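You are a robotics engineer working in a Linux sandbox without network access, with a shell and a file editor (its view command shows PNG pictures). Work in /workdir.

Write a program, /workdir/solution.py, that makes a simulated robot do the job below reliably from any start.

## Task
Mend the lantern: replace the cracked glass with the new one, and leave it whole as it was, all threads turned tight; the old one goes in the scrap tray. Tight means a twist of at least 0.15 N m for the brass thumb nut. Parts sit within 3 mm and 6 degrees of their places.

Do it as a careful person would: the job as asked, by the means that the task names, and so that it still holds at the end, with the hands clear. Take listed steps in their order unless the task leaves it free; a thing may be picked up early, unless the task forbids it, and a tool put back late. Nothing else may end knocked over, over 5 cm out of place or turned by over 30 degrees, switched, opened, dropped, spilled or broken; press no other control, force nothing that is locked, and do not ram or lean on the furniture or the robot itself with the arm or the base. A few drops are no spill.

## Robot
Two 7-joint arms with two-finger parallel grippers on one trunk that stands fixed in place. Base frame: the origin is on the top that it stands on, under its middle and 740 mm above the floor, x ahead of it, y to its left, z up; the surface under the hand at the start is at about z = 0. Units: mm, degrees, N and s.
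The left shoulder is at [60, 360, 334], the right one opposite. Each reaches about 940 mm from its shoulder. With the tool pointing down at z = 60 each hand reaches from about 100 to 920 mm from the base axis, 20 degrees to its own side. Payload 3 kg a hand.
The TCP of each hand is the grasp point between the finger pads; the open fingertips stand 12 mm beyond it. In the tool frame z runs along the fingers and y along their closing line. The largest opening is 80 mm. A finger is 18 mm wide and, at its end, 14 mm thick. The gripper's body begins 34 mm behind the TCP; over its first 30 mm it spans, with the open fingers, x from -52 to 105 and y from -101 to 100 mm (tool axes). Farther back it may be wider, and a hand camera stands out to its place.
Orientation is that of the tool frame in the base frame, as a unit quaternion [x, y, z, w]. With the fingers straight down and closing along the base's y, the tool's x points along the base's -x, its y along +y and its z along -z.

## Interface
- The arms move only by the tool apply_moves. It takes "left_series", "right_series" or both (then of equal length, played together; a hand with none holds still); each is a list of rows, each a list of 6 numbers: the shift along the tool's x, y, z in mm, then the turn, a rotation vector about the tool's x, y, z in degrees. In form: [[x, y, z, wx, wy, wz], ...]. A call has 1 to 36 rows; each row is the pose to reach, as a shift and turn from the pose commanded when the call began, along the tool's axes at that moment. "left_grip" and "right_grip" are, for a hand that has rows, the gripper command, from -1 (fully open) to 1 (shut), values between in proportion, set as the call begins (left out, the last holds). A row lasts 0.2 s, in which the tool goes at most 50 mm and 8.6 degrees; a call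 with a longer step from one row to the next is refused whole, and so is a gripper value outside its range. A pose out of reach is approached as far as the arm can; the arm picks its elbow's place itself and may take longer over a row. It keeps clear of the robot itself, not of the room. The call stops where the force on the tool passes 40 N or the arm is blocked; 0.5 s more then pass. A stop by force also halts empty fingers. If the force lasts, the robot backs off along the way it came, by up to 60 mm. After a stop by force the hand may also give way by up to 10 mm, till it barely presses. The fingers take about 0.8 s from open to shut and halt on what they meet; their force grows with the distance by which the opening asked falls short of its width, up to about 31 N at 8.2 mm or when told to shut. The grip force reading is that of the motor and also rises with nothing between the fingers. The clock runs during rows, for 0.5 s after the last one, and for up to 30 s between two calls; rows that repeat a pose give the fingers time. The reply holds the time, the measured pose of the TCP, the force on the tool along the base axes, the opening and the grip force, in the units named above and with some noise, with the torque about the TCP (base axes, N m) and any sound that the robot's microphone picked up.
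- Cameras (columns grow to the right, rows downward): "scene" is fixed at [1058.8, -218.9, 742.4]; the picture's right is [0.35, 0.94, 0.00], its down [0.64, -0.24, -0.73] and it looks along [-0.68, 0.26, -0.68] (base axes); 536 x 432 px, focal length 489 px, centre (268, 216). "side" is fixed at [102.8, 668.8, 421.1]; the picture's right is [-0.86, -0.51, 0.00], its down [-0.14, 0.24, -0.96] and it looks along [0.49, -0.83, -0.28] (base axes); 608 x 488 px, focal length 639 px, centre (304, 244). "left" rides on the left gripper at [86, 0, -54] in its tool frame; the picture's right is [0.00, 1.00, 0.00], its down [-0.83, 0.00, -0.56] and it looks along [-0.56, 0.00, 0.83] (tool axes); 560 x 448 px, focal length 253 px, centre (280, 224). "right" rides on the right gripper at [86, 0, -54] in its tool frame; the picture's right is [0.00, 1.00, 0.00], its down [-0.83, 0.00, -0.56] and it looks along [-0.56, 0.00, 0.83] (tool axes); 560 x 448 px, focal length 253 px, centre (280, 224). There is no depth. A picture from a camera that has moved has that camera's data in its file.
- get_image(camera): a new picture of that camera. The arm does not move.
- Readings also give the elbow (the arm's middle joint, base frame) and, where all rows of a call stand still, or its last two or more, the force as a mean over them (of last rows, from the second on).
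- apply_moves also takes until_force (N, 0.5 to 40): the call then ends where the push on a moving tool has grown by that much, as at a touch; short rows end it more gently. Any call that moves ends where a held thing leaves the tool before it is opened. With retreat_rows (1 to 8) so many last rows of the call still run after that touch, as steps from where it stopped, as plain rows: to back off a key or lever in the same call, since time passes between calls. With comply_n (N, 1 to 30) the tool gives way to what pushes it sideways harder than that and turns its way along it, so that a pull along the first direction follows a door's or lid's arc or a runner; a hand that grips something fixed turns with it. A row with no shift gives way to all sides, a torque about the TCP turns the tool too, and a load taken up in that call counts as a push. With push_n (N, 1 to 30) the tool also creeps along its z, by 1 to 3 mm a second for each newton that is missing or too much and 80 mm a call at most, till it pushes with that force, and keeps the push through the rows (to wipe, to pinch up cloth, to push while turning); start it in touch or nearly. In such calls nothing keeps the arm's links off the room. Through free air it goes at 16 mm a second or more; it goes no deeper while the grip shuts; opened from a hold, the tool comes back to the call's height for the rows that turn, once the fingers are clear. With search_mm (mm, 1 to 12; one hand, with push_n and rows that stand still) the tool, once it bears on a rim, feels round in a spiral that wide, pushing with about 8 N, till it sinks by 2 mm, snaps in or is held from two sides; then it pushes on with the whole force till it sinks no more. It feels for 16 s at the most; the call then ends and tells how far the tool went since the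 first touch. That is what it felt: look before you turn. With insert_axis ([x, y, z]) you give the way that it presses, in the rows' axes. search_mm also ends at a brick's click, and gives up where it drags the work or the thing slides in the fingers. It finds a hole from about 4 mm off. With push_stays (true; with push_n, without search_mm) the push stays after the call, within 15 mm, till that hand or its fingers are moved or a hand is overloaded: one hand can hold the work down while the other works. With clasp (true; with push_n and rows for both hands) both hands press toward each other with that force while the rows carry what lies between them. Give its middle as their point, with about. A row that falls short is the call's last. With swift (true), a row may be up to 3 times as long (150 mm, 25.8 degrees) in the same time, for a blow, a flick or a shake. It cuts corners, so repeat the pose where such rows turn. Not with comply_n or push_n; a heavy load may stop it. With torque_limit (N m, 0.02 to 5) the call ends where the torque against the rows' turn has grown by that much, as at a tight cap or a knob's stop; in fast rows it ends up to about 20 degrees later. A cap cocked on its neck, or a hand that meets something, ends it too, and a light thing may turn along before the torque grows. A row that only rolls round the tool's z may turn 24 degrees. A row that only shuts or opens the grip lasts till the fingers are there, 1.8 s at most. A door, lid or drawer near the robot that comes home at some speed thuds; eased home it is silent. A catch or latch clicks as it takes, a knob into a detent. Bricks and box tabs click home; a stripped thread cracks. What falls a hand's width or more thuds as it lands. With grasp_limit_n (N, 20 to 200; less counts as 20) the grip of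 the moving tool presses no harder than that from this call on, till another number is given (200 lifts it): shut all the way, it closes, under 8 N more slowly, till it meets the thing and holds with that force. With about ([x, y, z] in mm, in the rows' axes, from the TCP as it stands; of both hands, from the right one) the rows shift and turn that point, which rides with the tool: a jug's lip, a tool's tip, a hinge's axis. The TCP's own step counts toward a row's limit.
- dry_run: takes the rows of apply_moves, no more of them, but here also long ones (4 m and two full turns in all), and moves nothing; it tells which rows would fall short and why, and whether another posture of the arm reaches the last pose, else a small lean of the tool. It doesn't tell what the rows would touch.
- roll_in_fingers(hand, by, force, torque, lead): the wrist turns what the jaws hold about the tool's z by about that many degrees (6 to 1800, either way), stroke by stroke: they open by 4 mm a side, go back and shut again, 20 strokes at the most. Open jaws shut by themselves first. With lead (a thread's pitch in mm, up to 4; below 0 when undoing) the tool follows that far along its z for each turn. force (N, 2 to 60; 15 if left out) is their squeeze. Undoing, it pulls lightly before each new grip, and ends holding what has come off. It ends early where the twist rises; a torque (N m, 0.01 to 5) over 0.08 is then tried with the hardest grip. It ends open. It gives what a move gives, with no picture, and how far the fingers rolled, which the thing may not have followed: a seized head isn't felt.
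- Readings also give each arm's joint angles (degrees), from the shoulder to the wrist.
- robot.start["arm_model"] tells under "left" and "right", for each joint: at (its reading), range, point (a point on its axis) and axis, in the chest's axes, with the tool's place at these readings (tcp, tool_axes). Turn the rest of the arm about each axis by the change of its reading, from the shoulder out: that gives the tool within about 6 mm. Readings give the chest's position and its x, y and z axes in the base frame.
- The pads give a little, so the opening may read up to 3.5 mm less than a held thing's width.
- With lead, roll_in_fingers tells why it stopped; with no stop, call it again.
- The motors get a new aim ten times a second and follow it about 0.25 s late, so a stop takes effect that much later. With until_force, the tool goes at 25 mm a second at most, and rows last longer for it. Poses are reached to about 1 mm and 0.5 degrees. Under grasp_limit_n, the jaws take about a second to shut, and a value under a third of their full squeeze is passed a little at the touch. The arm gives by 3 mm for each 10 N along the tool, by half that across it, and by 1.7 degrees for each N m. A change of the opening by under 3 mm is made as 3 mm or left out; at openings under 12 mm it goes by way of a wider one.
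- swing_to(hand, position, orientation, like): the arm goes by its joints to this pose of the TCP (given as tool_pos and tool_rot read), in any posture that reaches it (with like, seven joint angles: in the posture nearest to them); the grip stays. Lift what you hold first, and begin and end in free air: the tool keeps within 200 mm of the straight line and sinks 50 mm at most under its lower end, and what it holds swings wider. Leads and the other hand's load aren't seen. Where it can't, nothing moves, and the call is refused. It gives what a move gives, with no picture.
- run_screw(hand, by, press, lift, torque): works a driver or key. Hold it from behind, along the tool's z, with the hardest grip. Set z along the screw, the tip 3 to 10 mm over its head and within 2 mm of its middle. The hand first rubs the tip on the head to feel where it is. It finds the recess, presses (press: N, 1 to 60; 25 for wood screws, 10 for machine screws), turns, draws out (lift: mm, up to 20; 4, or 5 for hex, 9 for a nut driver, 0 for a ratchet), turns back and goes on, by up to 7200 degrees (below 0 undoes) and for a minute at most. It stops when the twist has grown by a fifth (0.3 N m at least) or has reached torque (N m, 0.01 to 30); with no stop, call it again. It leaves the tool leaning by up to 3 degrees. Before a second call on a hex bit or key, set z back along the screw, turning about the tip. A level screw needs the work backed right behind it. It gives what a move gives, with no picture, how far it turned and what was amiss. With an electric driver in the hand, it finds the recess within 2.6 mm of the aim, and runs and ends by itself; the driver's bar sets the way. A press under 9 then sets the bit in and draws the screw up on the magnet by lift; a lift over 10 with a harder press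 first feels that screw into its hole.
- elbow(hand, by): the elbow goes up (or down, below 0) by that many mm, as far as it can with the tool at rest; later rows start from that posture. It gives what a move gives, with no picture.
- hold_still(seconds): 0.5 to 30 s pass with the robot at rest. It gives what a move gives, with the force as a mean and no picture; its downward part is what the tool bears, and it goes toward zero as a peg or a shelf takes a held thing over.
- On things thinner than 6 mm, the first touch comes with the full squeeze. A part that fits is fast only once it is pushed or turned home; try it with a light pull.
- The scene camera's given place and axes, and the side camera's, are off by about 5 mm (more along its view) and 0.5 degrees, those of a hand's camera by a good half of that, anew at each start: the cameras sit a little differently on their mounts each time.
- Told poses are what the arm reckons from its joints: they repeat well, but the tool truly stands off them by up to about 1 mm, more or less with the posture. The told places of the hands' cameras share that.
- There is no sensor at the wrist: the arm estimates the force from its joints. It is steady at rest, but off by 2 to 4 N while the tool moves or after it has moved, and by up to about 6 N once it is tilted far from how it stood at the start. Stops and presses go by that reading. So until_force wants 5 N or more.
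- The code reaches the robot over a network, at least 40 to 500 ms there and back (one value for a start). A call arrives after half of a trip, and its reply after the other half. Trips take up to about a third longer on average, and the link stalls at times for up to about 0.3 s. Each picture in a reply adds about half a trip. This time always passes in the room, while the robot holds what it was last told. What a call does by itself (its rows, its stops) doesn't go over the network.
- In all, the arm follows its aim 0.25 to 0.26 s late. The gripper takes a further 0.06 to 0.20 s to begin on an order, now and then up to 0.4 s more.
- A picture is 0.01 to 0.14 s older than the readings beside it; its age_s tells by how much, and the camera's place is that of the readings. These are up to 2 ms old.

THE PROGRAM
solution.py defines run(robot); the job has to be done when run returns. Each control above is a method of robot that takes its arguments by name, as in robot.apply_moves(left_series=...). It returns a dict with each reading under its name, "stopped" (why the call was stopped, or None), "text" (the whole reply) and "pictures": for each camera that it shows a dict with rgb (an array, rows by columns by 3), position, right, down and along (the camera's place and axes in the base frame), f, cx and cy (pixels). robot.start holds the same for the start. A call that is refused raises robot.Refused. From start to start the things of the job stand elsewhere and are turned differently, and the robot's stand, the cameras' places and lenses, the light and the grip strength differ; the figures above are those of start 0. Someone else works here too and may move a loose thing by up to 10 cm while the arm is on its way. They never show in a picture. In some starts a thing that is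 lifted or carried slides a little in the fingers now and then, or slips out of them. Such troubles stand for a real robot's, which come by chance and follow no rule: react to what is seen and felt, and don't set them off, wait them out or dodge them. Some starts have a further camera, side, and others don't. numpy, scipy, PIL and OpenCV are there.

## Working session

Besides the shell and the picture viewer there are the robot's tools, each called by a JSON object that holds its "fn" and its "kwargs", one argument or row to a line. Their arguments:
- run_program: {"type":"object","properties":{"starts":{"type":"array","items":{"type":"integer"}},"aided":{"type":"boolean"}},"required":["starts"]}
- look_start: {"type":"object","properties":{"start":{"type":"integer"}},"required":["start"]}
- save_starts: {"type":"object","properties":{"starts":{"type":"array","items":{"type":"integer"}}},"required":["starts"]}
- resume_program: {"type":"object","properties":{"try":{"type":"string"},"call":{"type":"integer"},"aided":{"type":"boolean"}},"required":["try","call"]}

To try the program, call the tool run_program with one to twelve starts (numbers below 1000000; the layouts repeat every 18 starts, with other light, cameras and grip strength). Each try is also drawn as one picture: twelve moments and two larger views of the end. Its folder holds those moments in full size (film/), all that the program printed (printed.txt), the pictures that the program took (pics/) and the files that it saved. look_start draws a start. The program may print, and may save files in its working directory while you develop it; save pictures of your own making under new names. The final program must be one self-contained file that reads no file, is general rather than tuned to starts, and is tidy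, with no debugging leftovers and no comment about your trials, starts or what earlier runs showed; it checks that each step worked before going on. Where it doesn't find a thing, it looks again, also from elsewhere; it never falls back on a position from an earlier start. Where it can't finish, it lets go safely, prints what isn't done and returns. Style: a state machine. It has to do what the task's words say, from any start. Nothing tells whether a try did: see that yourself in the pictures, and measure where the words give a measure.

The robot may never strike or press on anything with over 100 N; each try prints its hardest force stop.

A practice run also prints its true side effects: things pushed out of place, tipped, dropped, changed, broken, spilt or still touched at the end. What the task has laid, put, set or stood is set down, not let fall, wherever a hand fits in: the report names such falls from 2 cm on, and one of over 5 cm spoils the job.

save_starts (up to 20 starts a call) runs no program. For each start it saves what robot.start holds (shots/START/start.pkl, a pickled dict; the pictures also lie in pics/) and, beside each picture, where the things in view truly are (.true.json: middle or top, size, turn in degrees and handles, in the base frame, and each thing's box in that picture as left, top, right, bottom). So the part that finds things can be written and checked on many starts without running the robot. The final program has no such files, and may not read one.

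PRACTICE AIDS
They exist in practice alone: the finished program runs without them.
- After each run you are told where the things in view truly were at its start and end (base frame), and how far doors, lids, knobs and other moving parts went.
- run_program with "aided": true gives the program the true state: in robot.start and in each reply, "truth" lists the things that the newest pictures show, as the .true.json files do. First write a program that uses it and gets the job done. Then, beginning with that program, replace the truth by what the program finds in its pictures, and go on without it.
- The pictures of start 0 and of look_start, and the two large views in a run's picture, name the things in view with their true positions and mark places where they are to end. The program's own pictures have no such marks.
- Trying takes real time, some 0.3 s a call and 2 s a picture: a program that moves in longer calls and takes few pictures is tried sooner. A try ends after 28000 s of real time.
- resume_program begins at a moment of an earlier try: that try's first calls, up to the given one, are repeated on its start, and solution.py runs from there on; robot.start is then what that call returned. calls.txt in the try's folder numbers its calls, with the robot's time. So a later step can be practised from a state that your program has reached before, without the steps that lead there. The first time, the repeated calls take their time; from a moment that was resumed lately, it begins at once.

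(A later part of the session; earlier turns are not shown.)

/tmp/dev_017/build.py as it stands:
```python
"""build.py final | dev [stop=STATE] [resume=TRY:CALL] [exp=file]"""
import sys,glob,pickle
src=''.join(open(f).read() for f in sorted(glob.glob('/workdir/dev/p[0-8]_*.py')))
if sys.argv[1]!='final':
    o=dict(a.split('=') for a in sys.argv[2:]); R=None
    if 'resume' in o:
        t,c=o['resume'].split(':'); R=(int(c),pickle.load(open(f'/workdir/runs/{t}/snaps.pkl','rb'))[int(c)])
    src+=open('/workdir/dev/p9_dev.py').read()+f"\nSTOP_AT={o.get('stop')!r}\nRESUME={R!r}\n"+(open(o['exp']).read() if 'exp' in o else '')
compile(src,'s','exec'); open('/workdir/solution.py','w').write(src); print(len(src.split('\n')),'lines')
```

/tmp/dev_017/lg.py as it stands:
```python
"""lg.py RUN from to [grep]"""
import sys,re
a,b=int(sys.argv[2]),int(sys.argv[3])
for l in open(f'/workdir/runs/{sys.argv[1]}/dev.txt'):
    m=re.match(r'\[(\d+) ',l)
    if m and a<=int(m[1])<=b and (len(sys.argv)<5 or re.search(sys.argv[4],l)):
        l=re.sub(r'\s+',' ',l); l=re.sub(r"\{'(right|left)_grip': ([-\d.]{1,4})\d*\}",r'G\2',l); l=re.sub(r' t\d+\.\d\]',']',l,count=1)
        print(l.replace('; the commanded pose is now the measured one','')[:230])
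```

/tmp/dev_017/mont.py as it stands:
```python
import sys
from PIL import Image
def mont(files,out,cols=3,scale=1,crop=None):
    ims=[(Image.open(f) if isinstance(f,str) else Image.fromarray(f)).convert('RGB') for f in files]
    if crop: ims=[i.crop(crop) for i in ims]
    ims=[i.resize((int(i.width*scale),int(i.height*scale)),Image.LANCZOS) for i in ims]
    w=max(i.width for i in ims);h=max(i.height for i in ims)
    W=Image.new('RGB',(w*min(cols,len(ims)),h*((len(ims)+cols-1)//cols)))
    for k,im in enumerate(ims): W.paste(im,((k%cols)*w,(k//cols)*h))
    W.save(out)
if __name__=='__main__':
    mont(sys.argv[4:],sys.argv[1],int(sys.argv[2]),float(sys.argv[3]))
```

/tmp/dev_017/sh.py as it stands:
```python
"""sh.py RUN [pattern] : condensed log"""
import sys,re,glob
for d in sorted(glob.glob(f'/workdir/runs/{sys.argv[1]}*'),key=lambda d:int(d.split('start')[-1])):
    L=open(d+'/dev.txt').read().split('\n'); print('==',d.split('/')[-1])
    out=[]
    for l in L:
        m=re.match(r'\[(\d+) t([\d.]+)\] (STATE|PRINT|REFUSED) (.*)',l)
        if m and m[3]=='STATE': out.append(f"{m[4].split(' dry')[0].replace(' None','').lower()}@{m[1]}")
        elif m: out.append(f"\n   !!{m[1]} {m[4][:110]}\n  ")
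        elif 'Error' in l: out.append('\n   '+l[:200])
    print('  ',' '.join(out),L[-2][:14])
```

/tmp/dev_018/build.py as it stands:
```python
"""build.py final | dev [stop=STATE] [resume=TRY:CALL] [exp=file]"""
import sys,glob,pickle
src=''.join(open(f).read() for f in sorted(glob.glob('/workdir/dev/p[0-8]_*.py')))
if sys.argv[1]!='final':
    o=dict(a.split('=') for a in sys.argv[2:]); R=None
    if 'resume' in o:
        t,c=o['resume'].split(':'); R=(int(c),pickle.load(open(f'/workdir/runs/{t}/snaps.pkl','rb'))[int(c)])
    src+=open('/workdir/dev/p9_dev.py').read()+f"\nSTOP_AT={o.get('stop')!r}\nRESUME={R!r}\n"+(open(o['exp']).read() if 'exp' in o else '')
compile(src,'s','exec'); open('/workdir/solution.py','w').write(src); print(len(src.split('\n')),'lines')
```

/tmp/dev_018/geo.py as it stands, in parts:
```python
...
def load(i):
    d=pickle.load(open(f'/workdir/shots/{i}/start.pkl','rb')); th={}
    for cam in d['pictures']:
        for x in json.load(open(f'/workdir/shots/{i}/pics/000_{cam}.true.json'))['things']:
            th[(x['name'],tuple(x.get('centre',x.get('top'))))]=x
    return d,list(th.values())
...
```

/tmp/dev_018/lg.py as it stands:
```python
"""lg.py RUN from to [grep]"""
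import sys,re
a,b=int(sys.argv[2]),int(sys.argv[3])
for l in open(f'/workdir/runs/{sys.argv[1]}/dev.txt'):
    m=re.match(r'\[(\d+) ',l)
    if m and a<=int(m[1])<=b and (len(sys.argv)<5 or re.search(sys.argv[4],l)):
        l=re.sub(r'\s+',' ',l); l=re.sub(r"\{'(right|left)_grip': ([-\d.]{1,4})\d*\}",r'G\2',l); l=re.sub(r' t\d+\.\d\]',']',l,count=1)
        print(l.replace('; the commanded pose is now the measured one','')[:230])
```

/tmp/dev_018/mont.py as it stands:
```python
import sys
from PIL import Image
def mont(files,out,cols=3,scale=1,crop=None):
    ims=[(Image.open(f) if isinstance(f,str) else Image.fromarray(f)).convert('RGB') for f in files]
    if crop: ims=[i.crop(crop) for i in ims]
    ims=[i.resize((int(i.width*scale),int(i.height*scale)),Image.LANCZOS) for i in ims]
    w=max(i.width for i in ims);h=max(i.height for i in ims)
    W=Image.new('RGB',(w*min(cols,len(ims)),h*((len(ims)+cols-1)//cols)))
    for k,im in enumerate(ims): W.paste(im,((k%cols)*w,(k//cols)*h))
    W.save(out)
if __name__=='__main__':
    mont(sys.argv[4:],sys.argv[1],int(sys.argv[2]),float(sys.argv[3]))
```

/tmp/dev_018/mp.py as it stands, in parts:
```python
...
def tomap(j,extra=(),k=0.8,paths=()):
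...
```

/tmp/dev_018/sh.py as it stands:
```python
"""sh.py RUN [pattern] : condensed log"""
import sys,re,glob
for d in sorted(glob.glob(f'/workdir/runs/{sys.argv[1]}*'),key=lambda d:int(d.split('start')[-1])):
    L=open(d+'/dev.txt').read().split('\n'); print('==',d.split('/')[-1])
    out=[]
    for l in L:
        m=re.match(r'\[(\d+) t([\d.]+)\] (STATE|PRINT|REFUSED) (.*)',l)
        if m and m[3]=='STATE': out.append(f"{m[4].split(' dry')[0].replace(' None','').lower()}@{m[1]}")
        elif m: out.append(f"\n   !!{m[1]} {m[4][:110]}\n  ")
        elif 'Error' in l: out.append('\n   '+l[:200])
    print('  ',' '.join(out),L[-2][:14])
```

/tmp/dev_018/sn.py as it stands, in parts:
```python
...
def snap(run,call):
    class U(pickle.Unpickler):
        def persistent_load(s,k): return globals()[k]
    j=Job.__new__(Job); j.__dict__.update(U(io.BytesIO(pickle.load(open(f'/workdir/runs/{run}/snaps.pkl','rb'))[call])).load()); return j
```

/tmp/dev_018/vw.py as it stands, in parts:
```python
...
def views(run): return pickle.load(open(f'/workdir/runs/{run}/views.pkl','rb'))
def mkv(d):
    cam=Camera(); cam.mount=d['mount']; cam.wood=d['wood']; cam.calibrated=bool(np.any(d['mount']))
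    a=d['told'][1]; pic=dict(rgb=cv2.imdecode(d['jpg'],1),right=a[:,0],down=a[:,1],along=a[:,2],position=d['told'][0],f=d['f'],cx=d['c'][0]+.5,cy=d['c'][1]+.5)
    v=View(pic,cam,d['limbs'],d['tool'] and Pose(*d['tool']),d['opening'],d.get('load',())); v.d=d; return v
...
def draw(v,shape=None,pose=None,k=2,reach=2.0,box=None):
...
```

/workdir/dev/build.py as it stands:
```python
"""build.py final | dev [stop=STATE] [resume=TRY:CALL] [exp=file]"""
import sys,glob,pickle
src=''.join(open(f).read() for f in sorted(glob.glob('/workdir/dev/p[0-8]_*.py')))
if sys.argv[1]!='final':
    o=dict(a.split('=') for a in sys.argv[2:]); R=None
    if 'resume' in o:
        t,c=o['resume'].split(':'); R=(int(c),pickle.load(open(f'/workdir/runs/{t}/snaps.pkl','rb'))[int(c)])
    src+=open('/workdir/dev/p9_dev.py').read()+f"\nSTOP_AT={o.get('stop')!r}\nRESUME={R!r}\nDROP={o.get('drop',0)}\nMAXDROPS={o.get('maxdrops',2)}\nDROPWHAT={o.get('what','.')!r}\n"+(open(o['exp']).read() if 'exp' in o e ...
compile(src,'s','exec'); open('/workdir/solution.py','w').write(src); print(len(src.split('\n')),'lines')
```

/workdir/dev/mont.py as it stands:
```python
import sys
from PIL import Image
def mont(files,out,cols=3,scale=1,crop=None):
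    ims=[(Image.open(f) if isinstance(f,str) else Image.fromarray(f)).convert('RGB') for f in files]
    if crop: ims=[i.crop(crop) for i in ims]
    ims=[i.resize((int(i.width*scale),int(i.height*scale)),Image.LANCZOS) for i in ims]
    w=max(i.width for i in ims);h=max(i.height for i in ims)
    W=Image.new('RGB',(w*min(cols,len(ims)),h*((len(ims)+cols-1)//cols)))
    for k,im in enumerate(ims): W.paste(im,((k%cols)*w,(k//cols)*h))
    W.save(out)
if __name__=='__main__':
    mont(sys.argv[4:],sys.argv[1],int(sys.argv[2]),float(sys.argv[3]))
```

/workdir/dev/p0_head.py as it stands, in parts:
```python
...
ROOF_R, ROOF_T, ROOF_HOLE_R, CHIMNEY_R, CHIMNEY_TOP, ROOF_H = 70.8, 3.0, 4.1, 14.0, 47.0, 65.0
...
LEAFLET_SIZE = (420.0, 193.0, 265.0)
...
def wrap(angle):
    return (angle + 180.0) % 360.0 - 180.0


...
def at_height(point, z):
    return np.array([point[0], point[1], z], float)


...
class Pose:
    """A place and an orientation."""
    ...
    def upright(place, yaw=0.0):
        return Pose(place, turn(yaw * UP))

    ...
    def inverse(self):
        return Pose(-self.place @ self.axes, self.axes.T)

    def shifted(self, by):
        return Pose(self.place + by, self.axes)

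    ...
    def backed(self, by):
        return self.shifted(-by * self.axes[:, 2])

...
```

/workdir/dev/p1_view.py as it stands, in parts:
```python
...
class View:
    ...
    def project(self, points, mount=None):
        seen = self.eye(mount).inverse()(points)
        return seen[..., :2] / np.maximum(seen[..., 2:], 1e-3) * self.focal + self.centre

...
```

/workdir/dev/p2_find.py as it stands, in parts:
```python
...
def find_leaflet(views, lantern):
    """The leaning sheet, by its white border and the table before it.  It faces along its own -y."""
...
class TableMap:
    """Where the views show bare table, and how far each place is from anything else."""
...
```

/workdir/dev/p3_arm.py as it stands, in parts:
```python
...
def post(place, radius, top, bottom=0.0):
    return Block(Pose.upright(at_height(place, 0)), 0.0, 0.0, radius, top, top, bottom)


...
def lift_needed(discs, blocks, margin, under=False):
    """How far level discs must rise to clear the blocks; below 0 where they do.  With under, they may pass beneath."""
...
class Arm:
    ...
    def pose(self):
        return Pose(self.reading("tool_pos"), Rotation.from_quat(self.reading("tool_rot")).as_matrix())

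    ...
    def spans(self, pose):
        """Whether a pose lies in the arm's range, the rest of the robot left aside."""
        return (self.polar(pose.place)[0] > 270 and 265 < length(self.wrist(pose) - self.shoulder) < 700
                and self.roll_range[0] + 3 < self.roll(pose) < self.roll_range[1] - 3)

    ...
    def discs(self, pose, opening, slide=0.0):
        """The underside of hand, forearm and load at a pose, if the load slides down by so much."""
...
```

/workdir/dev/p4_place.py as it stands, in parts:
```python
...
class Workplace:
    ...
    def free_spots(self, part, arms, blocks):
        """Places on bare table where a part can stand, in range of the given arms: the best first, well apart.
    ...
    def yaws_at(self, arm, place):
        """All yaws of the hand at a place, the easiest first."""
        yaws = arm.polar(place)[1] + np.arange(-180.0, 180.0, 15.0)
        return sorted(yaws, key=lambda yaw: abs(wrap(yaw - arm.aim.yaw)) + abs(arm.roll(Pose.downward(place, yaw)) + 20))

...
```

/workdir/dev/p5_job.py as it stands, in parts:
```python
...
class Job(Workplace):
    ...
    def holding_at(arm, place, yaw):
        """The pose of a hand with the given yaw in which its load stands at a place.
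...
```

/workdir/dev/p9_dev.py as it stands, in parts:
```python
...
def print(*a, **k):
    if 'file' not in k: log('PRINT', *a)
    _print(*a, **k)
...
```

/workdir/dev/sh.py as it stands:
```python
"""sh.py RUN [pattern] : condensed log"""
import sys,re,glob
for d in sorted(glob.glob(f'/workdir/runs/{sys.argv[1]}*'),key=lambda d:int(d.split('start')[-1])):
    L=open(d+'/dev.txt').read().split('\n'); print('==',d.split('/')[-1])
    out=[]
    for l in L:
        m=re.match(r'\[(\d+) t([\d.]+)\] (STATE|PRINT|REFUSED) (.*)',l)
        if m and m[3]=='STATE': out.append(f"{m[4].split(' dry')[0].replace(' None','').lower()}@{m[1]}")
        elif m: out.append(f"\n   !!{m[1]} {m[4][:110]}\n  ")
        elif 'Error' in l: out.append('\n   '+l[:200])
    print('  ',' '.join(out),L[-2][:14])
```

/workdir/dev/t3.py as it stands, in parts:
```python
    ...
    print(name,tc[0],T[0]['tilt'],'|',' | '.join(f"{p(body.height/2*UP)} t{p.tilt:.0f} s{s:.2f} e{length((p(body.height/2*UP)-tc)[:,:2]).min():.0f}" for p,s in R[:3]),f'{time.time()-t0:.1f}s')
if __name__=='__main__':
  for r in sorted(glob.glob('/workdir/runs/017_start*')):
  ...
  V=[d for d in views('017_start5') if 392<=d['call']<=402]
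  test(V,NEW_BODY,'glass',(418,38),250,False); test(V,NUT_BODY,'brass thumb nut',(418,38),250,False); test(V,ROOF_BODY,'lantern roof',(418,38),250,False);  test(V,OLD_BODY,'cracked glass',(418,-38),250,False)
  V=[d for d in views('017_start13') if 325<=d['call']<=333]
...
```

```bash
cd /workdir; python3 dev/sh.py 019 | cut -c1-900; grep -h TWIST runs/019_start*/dev.txt | awk '{printf "%s ", $NF}'; ls runs/019_start3 runs/019_start3/film
```

```text
== 019_start0
   survey@0 unscrew nut@24 put_aside nut@189 unscrew nut@198 put_aside nut@327 pick_up roof@336 put_aside roof@349 pick_up cracked glass@358 scrap cracked glass@372 pick_up new glass@382 seat_glass new glass@396 pick_up roof@407 seat_roof roof@422 
   !!427 SEAT_ROOF: the lantern is not where it was
   put_aside roof@428 look_again@437 pick_up roof@446 seat_roof roof@459 pick_up nut@475 set_nut nut@488 tighten nut@504 pick_up nut@700 set_nut nut@714 tighten nut@731 inspect@923 done@932 
   !!932 The lantern is mended, and the cracked glass is in the tray.
   [932 t1280.1] 
== 019_start1
   survey@0 unscrew nut@24 put_aside nut@169 unscrew nut@178 put_aside nut@304 pick_up roof@313 put_aside roof@326 pick_up cracked glass@335 scrap cracked glass@347 pick_up new glass@357 seat_glass new glass@369 pick_up roof@378 seat_roof roof@392 pick_up nut@408 set_nut nut@421 tighten nut@437 pick_up nut@632 set_nut nut@646 tighten nut@661 inspect@857 done@866 
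   !!866 The lantern is mended, and the cracked glass is in the tray.
   [866 t1299.5] 
== 019_start2
   survey@0 unscrew nut@24 put_aside nut@169 unscrew nut@179 put_aside nut@308 pick_up roof@318 put_aside roof@332 pick_up cracked glass@341 scrap cracked glass@355 pick_up new glass@365 seat_glass new glass@379 pick_up roof@390 seat_roof roof@404 pick_up nut@420 set_nut nut@434 
   !!436 SET_NUT: the nut left the fingers
   search nut@438 
   !!456 noted nut TABLE [543.6  73.5   6. ] tilt 0 axis 0 thumb nut [390.0, 230.0, 6.0] y-67.0 t0 | thumb nut [543.0, 
   pick_up nut@456 put_aside nut@469 pick_up nut@478 
   !!478 PICK_UP: the right arm finds no way
   pick_up nut@480 set_nut nut@492 
   !!494 SET_NUT: the nut left the fingers
   search nut@496 
   !!514 noted nut TABLE [485.6 143.    6. ] tilt 0 axis 0 thumb nut [390.0, 230.0, 6.0] y-67.0 t0 | thumb nut [485.0, 
   pick_up nut@514 put_aside nut@528 
   !!530 PUT_ASIDE: the nut left the fingers
   search nut@532 
   !!550 noted nut TABLE [491.9 161.8   6. ] tilt 0 axis 0 thumb nut [390.0, 230.0, 6.0] y-67.0 t0 | thumb nut [491.0, 
   pick_up nut@550 set_nut nut@562 tighten nut@578 pick_up nut@770 set_nut nut@782 tighten nut@798 inspect@975 done@984 
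   !!984 The lantern is mended, and the cracked glass is in the tray.
   [984 t1307.7] 
== 019_start3
   survey@0 unscrew nut@24 put_aside nut@149 unscrew nut@158 put_aside nut@286 pick_up roof@295 put_aside roof@309 pick_up cracked glass@318 scrap cracked glass@330 pick_up new glass@340 seat_glass new glass@354 pick_up roof@363 seat_roof roof@377 pick_up nut@393 set_nut nut@407 tighten nut@424 pick_up nut@598 set_nut nut@612 tighten nut@626 inspect@802 done@811 
   !!811 The lantern is mended, and the cracked glass is in the tray.
   [811 t1205.4] 
== 019_start4
   survey@0 unscrew nut@24 put_aside nut@149 unscrew nut@158 put_aside nut@287 pick_up roof@297 put_aside roof@310 pick_up cracked glass@319 scrap cracked glass@333 pick_up new glass@343 seat_glass new glass@357 pick_up roof@368 seat_roof roof@382 pick_up nut@396 set_nut nut@410 tighten nut@426 pick_up nut@591 set_nut nut@603 tighten nut@620 inspect@799 done@808 
   !!808 The lantern is mended, and the cracked glass is in the tray.
   [808 t1112.2] 
== 019_start5
   survey@0 unscrew nut@24 put_aside nut@181 unscrew nut@190 put_aside nut@315 pick_up roof@324 put_aside roof@337 pick_up cracked glass@346 scrap cracked glass@358 pick_up new glass@368 seat_glass new glass@382 pick_up roof@392 seat_roof roof@404 pick_up nut@420 set_nut nut@432 tighten nut@448 pick_up nut@673 set_nut nut@686 tighten nut@702 inspect@901 done@910 
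   !!910 The lantern is mended, and the cracked glass is in the tray.
   [910 t1433.2] 
== 019_start7
   survey@0 unscrew nut@132 put_aside nut@256 
   !!420 PUT_ASIDE: the right arm finds no way
   put_aside nut@421 
   !!501 PUT_ASIDE: the right arm finds no way
   put_aside nut@502 
   !!582 PUT_ASIDE: the right arm finds no way
   put_aside nut@583 
   !!663 PUT_ASIDE: the right arm finds no way
   put_aside nut@664 
   !!744 PUT_ASIDE: the right arm finds no way
   put_aside nut@745 
   !!825 PUT_ASIDE: the right arm finds no way
   put_aside nut@826 
   !!906 PUT_ASIDE: the right arm finds no way
   put_aside nut@907 
   !!995 Not done: the cracked glass is not in its place; the new glass is not in its place; the nut is not tight; the 
   [995 t306.3] P
== 019_start8
   survey@0 unscrew nut@24 put_aside nut@153 unscrew nut@162 put_aside nut@289 pick_up roof@298 put_aside roof@312 pick_up cracked glass@321 scrap cracked glass@333 pick_up new glass@343 seat_glass new glass@357 pick_up roof@368 seat_roof roof@380 pick_up nut@394 set_nut nut@405 tighten nut@422 pick_up nut@666 set_nut nut@680 tighten nut@696 inspect@892 done@901 
   !!901 The lantern is mended, and the cracked glass is in the tray.
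   [901 t1397.7] 
== 019_start11
   survey@0 unscrew nut@24 put_aside nut@185 unscrew nut@194 put_aside nut@316 pick_up roof@325 put_aside roof@337 pick_up cracked glass@346 scrap cracked glass@360 pick_up new glass@370 seat_glass new glass@383 pick_up roof@394 seat_roof roof@408 pick_up nut@424 set_nut nut@437 tighten nut@453 pick_up nut@687 set_nut nut@701 tighten nut@716 inspect@907 done@916 
   !!916 The lantern is mended, and the cracked glass is in the tray.
   [916 t1308.1] 
== 019_start13
   survey@0 unscrew nut@24 put_aside nut@151 unscrew nut@161 put_aside nut@286 pick_up roof@295 put_aside roof@309 pick_up cracked glass@318 scrap cracked glass@332 pick_up new glass@342 seat_glass new glass@356 pick_up roof@367 seat_roof roof@381 pick_up nut@397 set_nut nut@408 tighten nut@424 pick_up nut@626 
   !!639 PICK_UP: the nut left the fingers
   search nut@641 
   !!659 noted nut TABLE [431.6 120.9   6. ] tilt 0 axis 0 thumb nut [431.0, 121.0, 6.0] y98.0 t0 | thumb nut [416.0, -
   pick_up nut@659 set_nut nut@673 tighten nut@686 inspect@878 done@887 
   !!887 The lantern is mended, and the cracked glass is in the tray.
   [887 t1557.5] 
0.0 0.31 -0.02 0.14 0.39 -0.02 0.03 0.28 0.01 0.0 0.04 0.03 0.3 0.45 -0.01 0.15 0.38 0.0 0.0 0.0 -0.05 0.0 0.0 0.26 0.0 0.0 0.37 0.4 0.49 0.0 0.42 0.0 0.0 0.3 0.26 0.5 0.0 0.01 0.0 -0.02 0.31 0.02 0.0 0.0 0.17 0.35 0.0 0.0 0.0 0.0 0.47 0.02 0.0 0.0 0.0 0.35 runs/019_start3:
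calls.txt
dev.txt
film
film.png
pics
printed.txt
snaps.pkl
solution.py
views.pkl

runs/019_start3/film:
00_0s.png
01_42s.png
02_75s.png
03_125s.png
04_195s.png
05_274s.png
06_422s.png
07_560s.png
08_695s.png
09_857s.png
10_1000s.png
11_1206s.png
```

View /workdir/runs/019_start3/film.png

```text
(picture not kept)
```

```bash
cd /workdir; rm -rf /tmp/dev_019; cp -r dev /tmp/dev_019; python3 dev/lg.py 019_start7 0 135 | grep -v ' dry ' | cut -c1-200 | head -30;  python3 dev/lg.py 019_start7 0 132 ' dry ' | sed -E 's/^\[[0-9]+\] //; s/[0-9]+/N/g' | cut -c1-130 | sort | uniq -c | sort -rn | head; python3 dev/lg.py 019_start7 250 420 | grep -v ' dry ' | cut -c1-200; python3 dev/lg.py 019_start7 256 420 ' dry ' | sed -E 's/^\[[0-9]+\] //; s/[0-9]+/N/g' | cut -c1-170 | sort | uniq -c | sort -rn | head; cat dev/sn.py dev/mp.py
```

```text
[5] l 3 [433.7 512.8 380.5] y0.0 tilt0.0 F[0.7, 0.7, -0.5] Tz0.2 w80.0 g0.0 
[6] l 0 [336.2 689.4 399.9] y50.1 tilt0.3 F[1.7, 0.1, 0.2] Tz0.3 w80.0 g0.1 
[8] r 18 G-1.0 [225.7 202.5 450. ] y73.5 tilt0.2 F[1.5, 0.8, -0.7] Tz0.13 w80.0 g0.1 
[67] r 14 G-1.0 [367.5 263.7 449.6] y-206.7 tilt0.2 F[1.1, -1.4, -0.8] Tz0.1 w80.0 g0.1 
[70] r 9 [279. 84.5 449.8] y-206.2 tilt0.2 F[1.2, -0.3, -2.1] Tz0.13 w80.0 g0.1 
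[71] l 2 [336.2 689.5 399.7] y49.9 tilt0.3 F[1.5, 0.3, 0.1] Tz0.27 w80.0 g0.0 
[72] l 0 [541.8 227.7 699.6] y-15.2 tilt0.3 F[0.5, 1.3, 0.8] Tz0.23 w80.0 g0.0 
[125] r 21 G-1.0 [315.8 258.2 289.7] y-215.2 tilt0.2 F[1.8, 1.2, -0.7] Tz0.1 w80.0 g0.0 
[128] r 15 G-1.0 [242.5 309.6 239.6] y74.8 tilt0.1 F[1.7, 0.1, 0.0] Tz0.16 w80.0 g0.2 
[131] r 12 G-1.0 [242.6 309.6 240.7] y4.7 tilt0.1 F[1.4, -0.7, -0.8] Tz-0.06 w80.0 g0.0 
[132] fit LANTERN [6, 7, 8, 4, 5] [247.4 318.1 0. ] y44.9 t0.0 d[4.9 8.1 0. ] s0.91 ok [ 1.7 3.5 1.3 0.1 -0.1 -0. ] tern foot [247.0, 318.0, 71.0] y-135.0 t0 
[132] guesses new glass [4, 5] ['[ 22.9 197.6 55. ] t0 s0.30', '[403.9 234.1 55. ] t0 s0.26', '[306.4 177.3 55. ] t0 s0.23'] glass [23.0, 198.0, 55.0] y-44.0 t0 | ked glass [247.0, 318.0, 73.0] y-135.
[132] fit GLASS [4, 5] [ 22.6 197.4 0. ] y0.0 t0.0 d[-0.2 -0.3 0. ] s0.80 ok glass [23.0, 198.0, 55.0] y-44.0 t0 | ked glass [247.0, 318.0, 73.0] y-135.0 t0 
[134] r 29 G0.05 [286.2 356.6 211. ] y-170.1 tilt0.2 F[0.1, -1.8, -0.3] Tz0.06 w38.2 g0.2 
[135] fit LANTERN [9] [247.5 318.2 0. ] y45.2 t0.0 d[0.1 0.1 0. ] s0.89 ok tern foot [247.0, 318.0, 71.0] y-135.0 t0 
     22 dry right hand would fall short: row N, N, N, N, N, N, N, N, N, N, N (row N: the arm would meet the other arm; short by N.N mm and
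     21 dry right hand would fall short: row N, N, N, N, N, N, N, N, N, N, N, N (row N: the arm would meet the other arm; short by N.N mm 
      8 dry right hand would fall short: row N, N, N, N, N, N, N, N, N (row N: the arm would meet the other arm; short by N.N mm and N.N d
      8 dry right hand would fall short: row N, N, N, N, N, N, N (row N: the arm would meet the other arm; short by N.N mm and N.N degrees
      7 dry right hand would fall short: row N, N, N, N, N, N, N, N (row N: the arm would meet the other arm; short by N.N mm and N.N degr
      6 dry right hand would fall short: row N, N, N, N, N, N, N, N, N, N, N, N, N (row N: the arm would meet the other arm; short by N.N 
      5 dry right hand would fall short: row N, N, N, N, N, N, N, N, N, N, N, N, N, N, N, N, N (row N: the arm would meet the other arm; s
      5 dry right hand would fall short: row N, N, N, N, N, N, N, N, N, N, N, N, N, N, N (row N: the arm would meet the other arm; short b
      5 dry right hand would fall short: row N, N, N, N, N, N, N, N, N, N, N, N, N, N (row N: the arm would meet the other arm; short by N
      4 dry right hand would fall short: row N, N, N, N, N, N, N, N, N, N (row N: the arm would meet the other arm; short by N.N mm and N.
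[250] r 4 G0.19 [287.3 359.9 151.7] y-170.4 tilt0.5 F[0.5, 0.3, -0.4] Tz0.14 w32.5 g0.1 
[251] r 4 G1.0 [287.2 360.2 152. ] y-100.0 tilt0.5 F[0.1, -0.1, 0.5] Tz0.03 w23.9 g41.0 
[252] r 4 G0.19 [287.1 360.2 151.7] y-170.5 tilt0.6 F[1.4, 0.2, 0.5] Tz0.02 w31.9 g0.1 
[253] r 4 G1.0 [287.1 359.2 151.9] y-100.2 tilt0.4 F[1.5, -1.7, -0.9] Tz0.05 w22.5 g41.0 
[254] r 2 [286.6 359.3 153.6] y-100.2 tilt0.4 F[1.9, -1.2, -1.7] Tz0.01 w22.5 g41.0 
[255] r 4 {'until_force': 12.0} [287.4 359.8 170.2] y-100.2 tilt0.4 F[2.4, 2.0, -1.6] Tz-0.07 w22.5 g40.8 
[256] fit NUT [27] [287. 360.5 156.1] y-100.2 t0.3 d[0. 0.1 0.9] s1.00 ok thumb nut [287.0, 360.0, 162.0] y-79.0 t0 | thumb nut [211.0, 280.0, 137.0] y-133.0 t0 
[338] r 24 [178.1 16.4 167.6] y-100.2 tilt0.4 F[1.6, -0.6, -0.8] Tz0.22 w22.5 g40.6 
[339] l 2 [542. 227.9 699.7] y-15.2 tilt0.3 F[0.4, 0.2, 1.2] Tz0.14 w80.0 g0.1 
[340] l 0 [483.9 434.9 399.6] y9.9 tilt0.2 F[0.5, 0.1, 1.7] Tz0.31 w80.0 g0.0 
[420] PRINT PUT_ASIDE: the right arm finds no way 
     36 dry right hand would fall short: row N, N, N, N, N, N, N, N, N, N, N, N, N, N, N, N, N, N, N, N, N, N, N, N, N, N, N, N, N, N, N (row N: the arm wo 
     19 dry right hand would fall short: row N, N, N, N, N, N, N, N, N, N, N, N, N, N, N, N, N, N, N, N, N, N, N, N, N, N, N, N, N, N, N, N (row N: the arm 
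     13 dry right hand would fall short: row N, N, N, N, N, N, N, N, N, N, N, N, N, N, N, N, N, N, N, N, N, N, N, N, N, N, N, N, N, N (row N: the arm would 
      8 dry right hand would fall short: row N, N, N, N, N, N, N, N, N, N, N, N, N, N, N, N, N, N, N, N, N, N, N, N, N, N, N, N, N (row N: the arm would me 
      8 dry right hand would fall short: row N, N, N, N, N, N, N, N, N, N, N, N, N, N, N, N, N, N, N, N, N (row N: the arm would meet the robot's body; short by 
      7 dry right hand would fall short: row N, N, N, N, N, N, N, N, N, N, N, N, N, N, N (row N: the arm would meet the robot's body; short by N.N mm and N.N degrees 
      6 dry right hand would fall short: row N, N, N, N, N, N, N, N, N, N, N, N, N, N, N, N, N, N, N, N, N, N (row N: the arm would meet the robot's body; shor 
      6 dry right hand would fall short: row N, N, N, N, N, N, N, N, N, N, N, N, N, N, N, N, N, N, N, N (row N: the arm would meet the robot's body; short by N.N 
      6 dry right hand would fall short: row N, N, N, N, N, N, N, N, N, N, N, N, N, N, N, N, N (row N: the arm would meet the robot's body; short by N.N mm and N.N 
      5 dry right hand would fall short: row N, N, N, N, N, N, N, N, N, N, N, N, N, N, N, N, N, N, N, N, N, N, N (row N: the arm would meet the robot's body; 
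import sys; sys.path.insert(0,"/workdir/dev")
from vw import *
import io
def snap(run,call):
    class U(pickle.Unpickler):
        def persistent_load(s,k): return globals()[k]
    j=Job.__new__(Job); j.__dict__.update(U(io.BytesIO(pickle.load(open(f'/workdir/runs/{run}/snaps.pkl','rb'))[call])).load()); return j
"""top-down map of a snapshot"""
from sn import *
def tomap(j,extra=(),k=0.8,paths=()):
    im=np.full((800,1100,3),255,'u1')
    P=lambda p:(int(550-p[1]*k*0.9),int(650-p[0]*k*0.9)); s=k*0.9
    pl=j.table.places[j.table.wood][::3]
    for p in pl: cv2.circle(im,P(p),2,(240,225,190),-1)
    for b in j.blocks():
        pts=[b.pose([sx*b.half_x,sy*b.half_y,0])+b.radius*heading(a+b.pose.yaw) for (sx,sy,a0) in ((1,1,0),(-1,1,90),(-1,-1,180),(1,-1,270)) for a in a0+np.arange(0,91,15)]
        cv2.polylines(im,[np.array([P(p) for p in pts])],True,(0,0,0),1)
    for a in j.arms: cv2.circle(im,P(a.aim.place),5,(255,0,0),-1); cv2.line(im,P(a.shoulder),P(a.aim.place),(255,0,0),1); cv2.line(im,P(a.aim.place),P(a.aim([86,0,0])),(0,150,0),2)
    for p,c in extra: cv2.circle(im,P(p),2,c,-1)
    return im
```

View /workdir/runs/019_start7/film.png

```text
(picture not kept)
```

```bash
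cd /workdir; grep ' dry right' runs/019_start7/dev.txt | sed -n '106,130p' | sed -E 's/right hand would fall short: //; s/(row [0-9]+)(, [0-9]+)*, ([0-9]+) /\1-\3 /' | cut -c1-150; cat > /tmp/a.py <<'EOF'
import sys; sys.path.insert(0,'/workdir/dev')
from mp import *
j=snap('019_start7',256); part=j.nuts[0] if j.main.load is j.nuts[0] else j.nuts[1]; arm=j.main
blocks=j.blocks()+[post(j.tray.place,55.,114.)]
fr=j.free_spots(j.roof,[arm],blocks); print('roof',np.round(fr[:8])[:,:2].tolist())
sp=j.free_spots(part,[arm],blocks+[post(s,ROOF_R+10,5.) for s in fr[:1]]); print(np.round(sp)[:,:2].tolist())
ex=[(s,(0,0,255)) for s in sp]+[(s,(0,160,0)) for s in fr]
for place in sp[:14]:
    facing = j.holding_at(arm, place, 0.0).shifted(-place)
    poses = [Pose.upright(place, yaw) * facing for yaw in j.yaws_at(arm, place)]
    clear = [pose for pose in poses if arm.spans(pose) and lift_needed(np.r_[arm.discs(pose, part.opening), arm.discs(pose.backed(80), part.opening)], blocks, 20.0) < 0]
    print(place[:2].round(), [round(wrap(p.yaw)) for p in clear])
cv2.imwrite('/tmp/m.png',tomap(j,ex)[130:800,100:1000])
EOF
python3 dev/build.py final >/dev/null; python3 /tmp/a.py
```

```text
[122 t22.2]    dry row 12 (row 12: the arm would meet the other arm; short by 10.0 mm and 0.0 degrees; another posture of the arm reaches the last pos
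[123 t22.2]    dry row 6-20 (row 6: the arm would meet the other arm; short by 3.0 mm and 0.0 degrees; another
[257 t193.2]    dry row 7-36 (row 7: the arm would
[258 t193.2]    dry row 5-36 (row 5: the arm
[259 t193.2]    dry row 4-36 (row 4: the 
[260 t193.2]    dry row 8-36 (row 8: the arm would me
[261 t193.2]    dry row 6-36 (row 6: the arm wo
[262 t193.2]    dry row 6-36 (row 6: the arm wo
[263 t193.2]    dry row 15-36 (row 15: the arm would meet the other arm; short b
[264 t193.2]    dry row 6-36 (row 6: the arm wo
[265 t193.2]    dry row 7-36 (row 7: the arm would
[266 t193.2]    dry row 6-36 (row 6: the arm wo
[267 t193.2]    dry row 6-36 (row 6: the arm wo
[268 t193.2]    dry row 8-36 (row 8: the arm would me
[269 t193.2]    dry row 7-36 (row 7: the arm would
[270 t193.2]    dry row 7-36 (row 7: the arm would
[271 t193.2]    dry row 6-36 (row 6: the arm wo
[272 t193.2]    dry row 6-36 (row 6: the arm wo
[273 t193.2]    dry row 6-36 (row 6: the arm wo
[274 t193.2]    dry row 6-36 (row 6: the arm wo
[275 t193.2]    dry row 6-36 (row 6: the arm wo
[276 t193.2]    dry row 8-36 (row 8: the arm would me
[277 t193.2]    dry row 7-36 (row 7: the arm would
[278 t193.2]    dry row 5-36 (row 5: the arm
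[279 t193.2]    dry row 8-36 (row 8: the arm would me
roof [[141.0, -40.0], [-99.0, 128.0], [585.0, -28.0], [621.0, 8.0], [549.0, -64.0], [453.0, -124.0], [-135.0, 92.0], [501.0, -64.0]]
[[321.0, 248.0], [345.0, 284.0], [297.0, 212.0], [261.0, 176.0], [177.0, 116.0], [225.0, 140.0], [141.0, 92.0], [93.0, 92.0], [-63.0, 116.0], [-99.0, 140.0], [45.0, 80.0], [-99.0, 92.0], [549.0, 20.0], [585.0, 56.0], [513.0, -16.0], [-3.0, 92.0], [477.0, -52.0], [-135.0, 116.0], [621.0, 80.0], [441.0, -88.0], [-123.0, 56.0], [249.0, -100.0], [585.0, -4.0], [549.0, -40.0], [621.0, 32.0], [405.0, -124.0], [-135.0, 164.0], [-159.0, 80.0], [513.0, -76.0], [321.0, -160.0], [477.0, -112.0], [285.0, -124.0], [-63.0, 68.0], [369.0, -160.0], [-135.0, 8.0], [441.0, -148.0], [-171.0, 32.0], [585.0, -64.0], [645.0, -4.0], [549.0, -100.0]]
[321. 248.] []
[345. 284.] []
[297. 212.] []
[261. 176.] []
[177. 116.] []
[225. 140.] []
[141.  92.] []
[93. 92.] []
[-63. 116.] []
[-99. 140.] [168]
[45. 80.] []
[-99.  92.] [-56]
[549.  20.] []
[585.  56.] []
```

View /tmp/m.png

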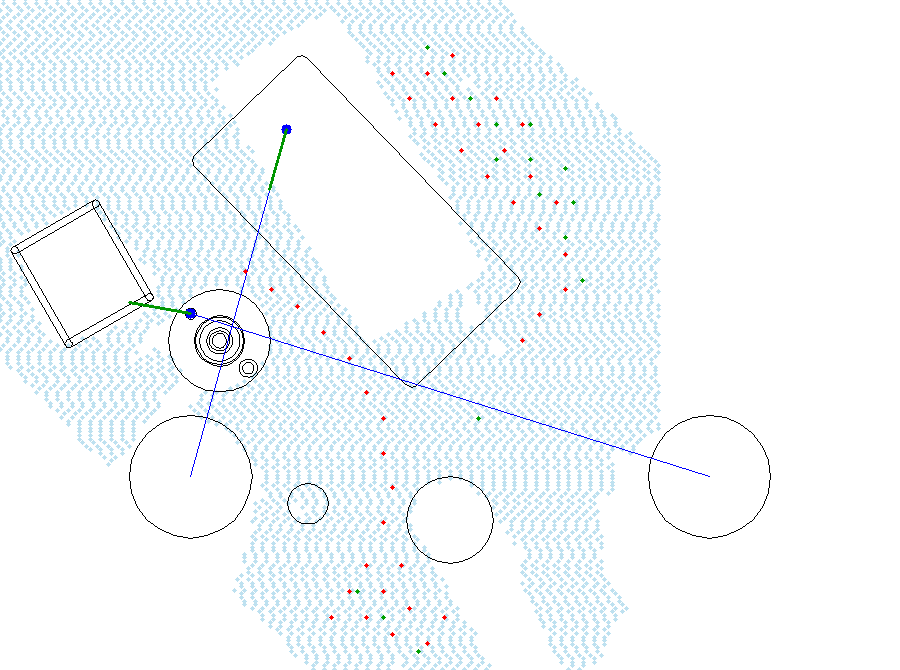

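```bash
cd /workdir; cat dev/vw.py; ls runs | tr '\n' ' '; python3 - <<'EOF'
import pickle
V=pickle.load(open('/workdir/runs/019_start7/views.pkl','rb'))
print([(v['n'],v['cam'],v['call']) for v in V[:10]])
for v in V[:6]:
    for t in v['truth'] or []:
        if t['name']=='leaflet': print(t); break
EOF
```

```text
import sys,pickle,glob; sys.path.insert(0,'/workdir/dev')
from mont import *
exec(''.join(open(f).read() for f in sorted(glob.glob('/workdir/dev/p[0-8]_*.py'))))
np.set_printoptions(precision=1,suppress=True,linewidth=200)
def views(run): return pickle.load(open(f'/workdir/runs/{run}/views.pkl','rb'))
def mkv(d):
    cam=Camera(); cam.mount=d['mount']; cam.wood=d['wood']; cam.calibrated=bool(np.any(d['mount']))
    a=d['told'][1]; pic=dict(rgb=cv2.imdecode(d['jpg'],1),right=a[:,0],down=a[:,1],along=a[:,2],position=d['told'][0],f=d['f'],cx=d['c'][0]+.5,cy=d['c'][1]+.5)
    v=View(pic,cam,d['limbs'],d['tool'] and Pose(*d['tool']),d['opening'],d.get('load',())); v.d=d; return v
def tr(d,name): return [x for x in d['truth'] or [] if x['name']==name]
def draw(v,shape=None,pose=None,k=2,reach=2.0,box=None):
    im=cv2.resize((v.rgb*(0.6+0.4*v.map('open')[...,None])).astype('u1'),None,fx=k,fy=k,interpolation=cv2.INTER_CUBIC)
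    if shape:
        e=find_edges(v,shape,pose,None,reach)
        if e:
            P=v.project(pose(e[0])); ok=e[3]&(abs(((P-e[1])*e[2]).sum(-1))<e[4])
            for p,q,o,f in zip(P,e[1],ok,e[3]):
                cv2.circle(im,tuple(((p+.5)*k).astype(int)),1,(0,255,0) if o else (255,0,0) if f else (0,0,255),-1)
    return im if box is None else im[box[1]*k:box[3]*k,box[0]*k:box[2]*k]
002_start0 003_start0 004_start0 005_start0 006_start0 007_start0 008_start0 009_start0 010_start19 010_start20 010_start21 010_start22 010_start23 010_start25 010_start27 010_start29 010_start31 010_start32 010_start34 010_start35 011_start7 012_start0 012_start11 012_start7 013_start0 013_start11 013_start3 013_start5 014_start0 014_start1 014_start2 014_start3 014_start4 014_start7 015_start2 016_start2 017_start0 017_start1 017_start11 017_start13 017_start16 017_start2 017_start3 017_start4 017_start5 017_start7 018_start0 018_start1 018_start2 018_start4 018_start5 019_start0 019_start1 019_start11 019_start13 019_start2 019_start3 019_start4 019_start5 019_start7 019_start8 [(0, 'scene', 1), (1, 'side', 2), (2, 'right', 3), (3, 'left', 4), (4, 'right', 9), (5, 'right', 68), (6, 'right', 126), (7, 'right', 129), (8, 'right', 132), (9, 'right', 135)]
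{'name': 'leaflet', 'centre': [470.0, 137.0, 133.0], 'size': [420.0, 193.0, 265.0], 'yaw': -149.0, 'tilt': 0, 'foot_top_z': [0.0, 265.0]}
{'name': 'leaflet', 'centre': [470.0, 137.0, 133.0], 'size': [420.0, 193.0, 265.0], 'yaw': -149.0, 'tilt': 0, 'foot_top_z': [0.0, 265.0]}
{'name': 'leaflet', 'centre': [470.0, 137.0, 133.0], 'size': [420.0, 193.0, 265.0], 'yaw': -149.0, 'tilt': 0, 'foot_top_z': [0.0, 265.0]}
{'name': 'leaflet', 'centre': [470.0, 137.0, 133.0], 'size': [420.0, 193.0, 265.0], 'yaw': -149.0, 'tilt': 0, 'foot_top_z': [0.0, 265.0]}
{'name': 'leaflet', 'centre': [470.0, 137.0, 133.0], 'size': [420.0, 193.0, 265.0], 'yaw': -149.0, 'tilt': 0, 'foot_top_z': [0.0, 265.0]}
{'name': 'leaflet', 'centre': [470.0, 137.0, 133.0], 'size': [420.0, 193.0, 265.0], 'yaw': -149.0, 'tilt': 0, 'foot_top_z': [0.0, 265.0]}
```

```bash
cd /workdir; cat > dev/t4.py <<'EOF'
"""leaflet finder offline"""
from vw import *
import time
def survey(run):
    V=views(run); V=[v for v in V if v.get('state') and v['state'][0]=='SURVEY'] or V[:10]
    fixed=[mkv(v) for v in V if v['cam'] in('scene','side')][:2]
    ov=[mkv(v) for v in V[len(fixed)+2:] if v['tool'] and v['tool'][0][2]>380][:3]
    for v in ov: v.camera.mount=np.zeros(6)
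    T={t['name']:t for v in V for t in v['truth'] or []}
    return fixed,ov,T
if __name__=='__main__':
  ims=[]
  for run in sorted(glob.glob('/workdir/runs/019*'))+['017_start16','017_start7']+sorted(glob.glob('/workdir/runs/010*')):
    run=run.split('/')[-1]
    try: fixed,ov,T=survey(run)
    except Exception as e: print(run,repr(e)[:40]); continue
    if 'leaflet' not in T or not ov: print(run,'no truth'); continue
    L=Pose.upright(at_height(T['lantern roof']['centre'],0)); t=time.time(); table=TableMap(ov+fixed,L.place)
    p,s=find_leaflet(ov+fixed,L,table) if len(sys.argv)>1 else find_leaflet(ov+fixed,L)
    tp=Pose.upright(at_height(T['leaflet']['centre'],0),T['leaflet']['yaw'])
    print(run,len(fixed),len(ov),tp.inverse()(p.place)[:2],f"{wrap(p.yaw-tp.yaw):.0f} s{s:.2f} {time.time()-t:.1f}s lantern at",tp.inverse()(L.place)[:2])
    if run=='019_start7':
        w,d,h=LEAFLET_SIZE; c=np.array([(-w/2,-d/2,0),(w/2,-d/2,0),(w/2,d/2,h),(-w/2,d/2,h)])
        for v in fixed+ov:
            im=draw(v,k=1)
            for q,col in((tp,(0,255,0)),(p,(255,0,0))): cv2.polylines(im,[v.project(q(c)).astype('i4')],True,col,1)
            ims.append(cv2.resize(im,(520,416)))
        cv2.imwrite('/tmp/m.png',np.vstack([np.hstack(ims[:2]),np.hstack(ims[2:4])])[...,::-1])
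EOF
cd dev; python3 t4.py
```

```text
019_start0 2 3 [ 9.7 -7.1] 0 s0.56 0.4s lantern at [  81.6 -262. ]
019_start1 2 3 [ 6.2 -9.3] 0 s0.55 0.4s lantern at [ -77.5 -268.1]
019_start11 2 3 [ 9.4 -2.9] -1 s0.62 0.4s lantern at [  85.8 -244.2]
019_start13 2 3 [ 4.4 -5.5] -1 s0.59 0.4s lantern at [  72.6 -255. ]
019_start2 2 3 [-3.6 -5.2] 1 s0.54 0.4s lantern at [ -99.1 -217.4]
019_start3 2 3 [ 7.8 -7.8] 1 s0.54 0.4s lantern at [ -20.5 -285. ]
019_start4 2 3 [ 4.1 -4.5] 0 s0.56 0.4s lantern at [  29.2 -232.2]
019_start5 2 3 [-5.7 -5.7] -1 s0.57 0.5s lantern at [  -8.5 -268.7]
019_start7 2 2 [-6.9 -1.7] -1 s0.55 0.4s lantern at [  97.9 -270. ]
019_start8 2 3 [ 5.7 -7.1] 1 s0.59 0.4s lantern at [  42.4 -298.4]
017_start16 2 3 [-3.1 -7.5] 0 s0.67 0.4s lantern at [-100.8 -246.2]
017_start7 2 2 [-6.9 -1.7] -1 s0.55 0.3s lantern at [  97.9 -270. ]
010_start19 FileNotFoundError(2, 'No such file or di
010_start20 FileNotFoundError(2, 'No such file or di
010_start21 FileNotFoundError(2, 'No such file or di
010_start22 FileNotFoundError(2, 'No such file or di
010_start23 FileNotFoundError(2, 'No such file or di
010_start25 FileNotFoundError(2, 'No such file or di
010_start27 FileNotFoundError(2, 'No such file or di
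010_start29 FileNotFoundError(2, 'No such file or di
010_start31 FileNotFoundError(2, 'No such file or di
010_start32 FileNotFoundError(2, 'No such file or di
010_start34 FileNotFoundError(2, 'No such file or di
010_start35 FileNotFoundError(2, 'No such file or di
```

View /tmp/m.png

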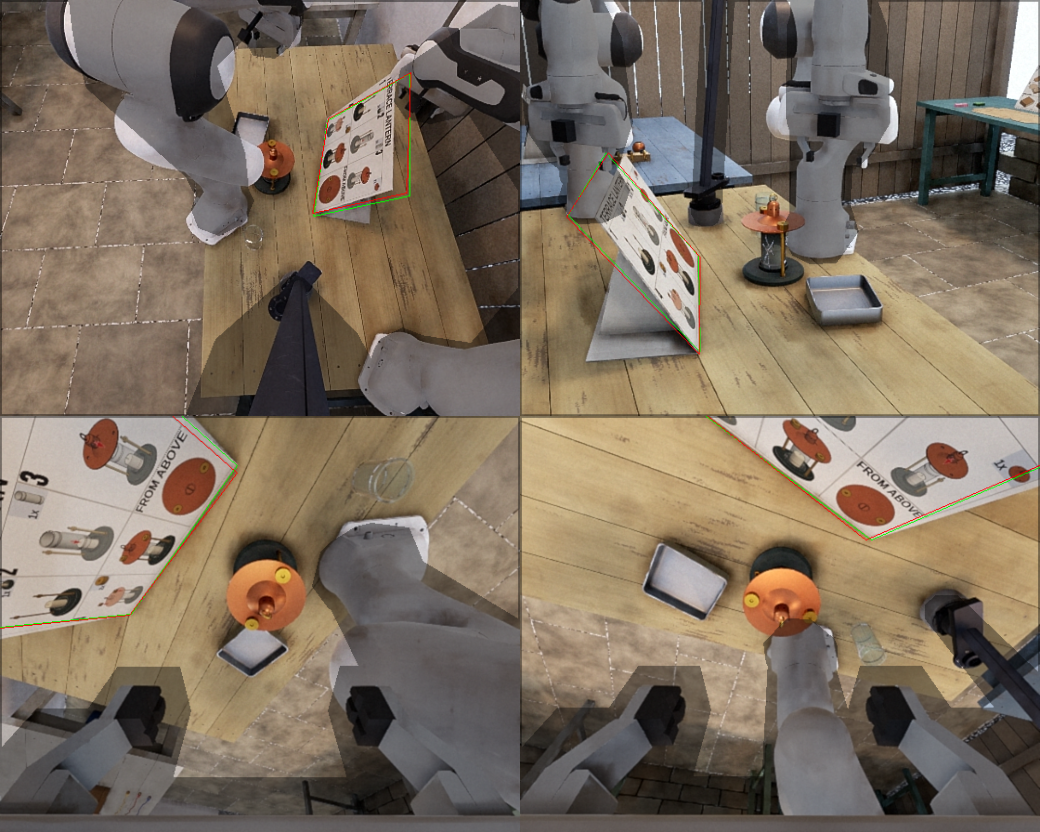

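```bash
cd /workdir/dev; cat > /tmp/a.py <<'EOF'
import sys; sys.path.insert(0,'/workdir/dev')
from t4 import *
ims=[]
for run,k,box in(('019_start7',1,(40,130,280,440)),('019_start7',0,(290,50,450,257)),('019_start3',0,(0,60,240,370))):
    fixed,ov,T=survey(run); tp=Pose.upright(at_height(T['leaflet']['centre'],0),T['leaflet']['yaw']); v=fixed[k]
    w,d,h=LEAFLET_SIZE; K=500/(box[3]-box[1]); im=cv2.resize(v.rgb.astype('u1'),None,fx=K,fy=K,interpolation=cv2.INTER_CUBIC)
    for c,col in((np.array([(-w/2,-d/2,0),(w/2,-d/2,0),(w/2,-d/2+140,h),(-w/2,-d/2+140,h)]),(0,255,0)),(np.array([(-w/2,-d/2,0),(w/2,-d/2,0),(w/2,d/2,0),(-w/2,d/2,0)]),(255,0,0))):
        cv2.polylines(im,[((v.project(tp(c))+.5)*K).astype('i4')],True,col,1)
    ims.append(im[int(box[1]*K):int(box[1]*K)+498,int(box[0]*K):int(box[2]*K)])
cv2.imwrite('/tmp/m.png',np.hstack(ims)[...,::-1])
EOF
python3 /tmp/a.py
```

```text
(no output)
```

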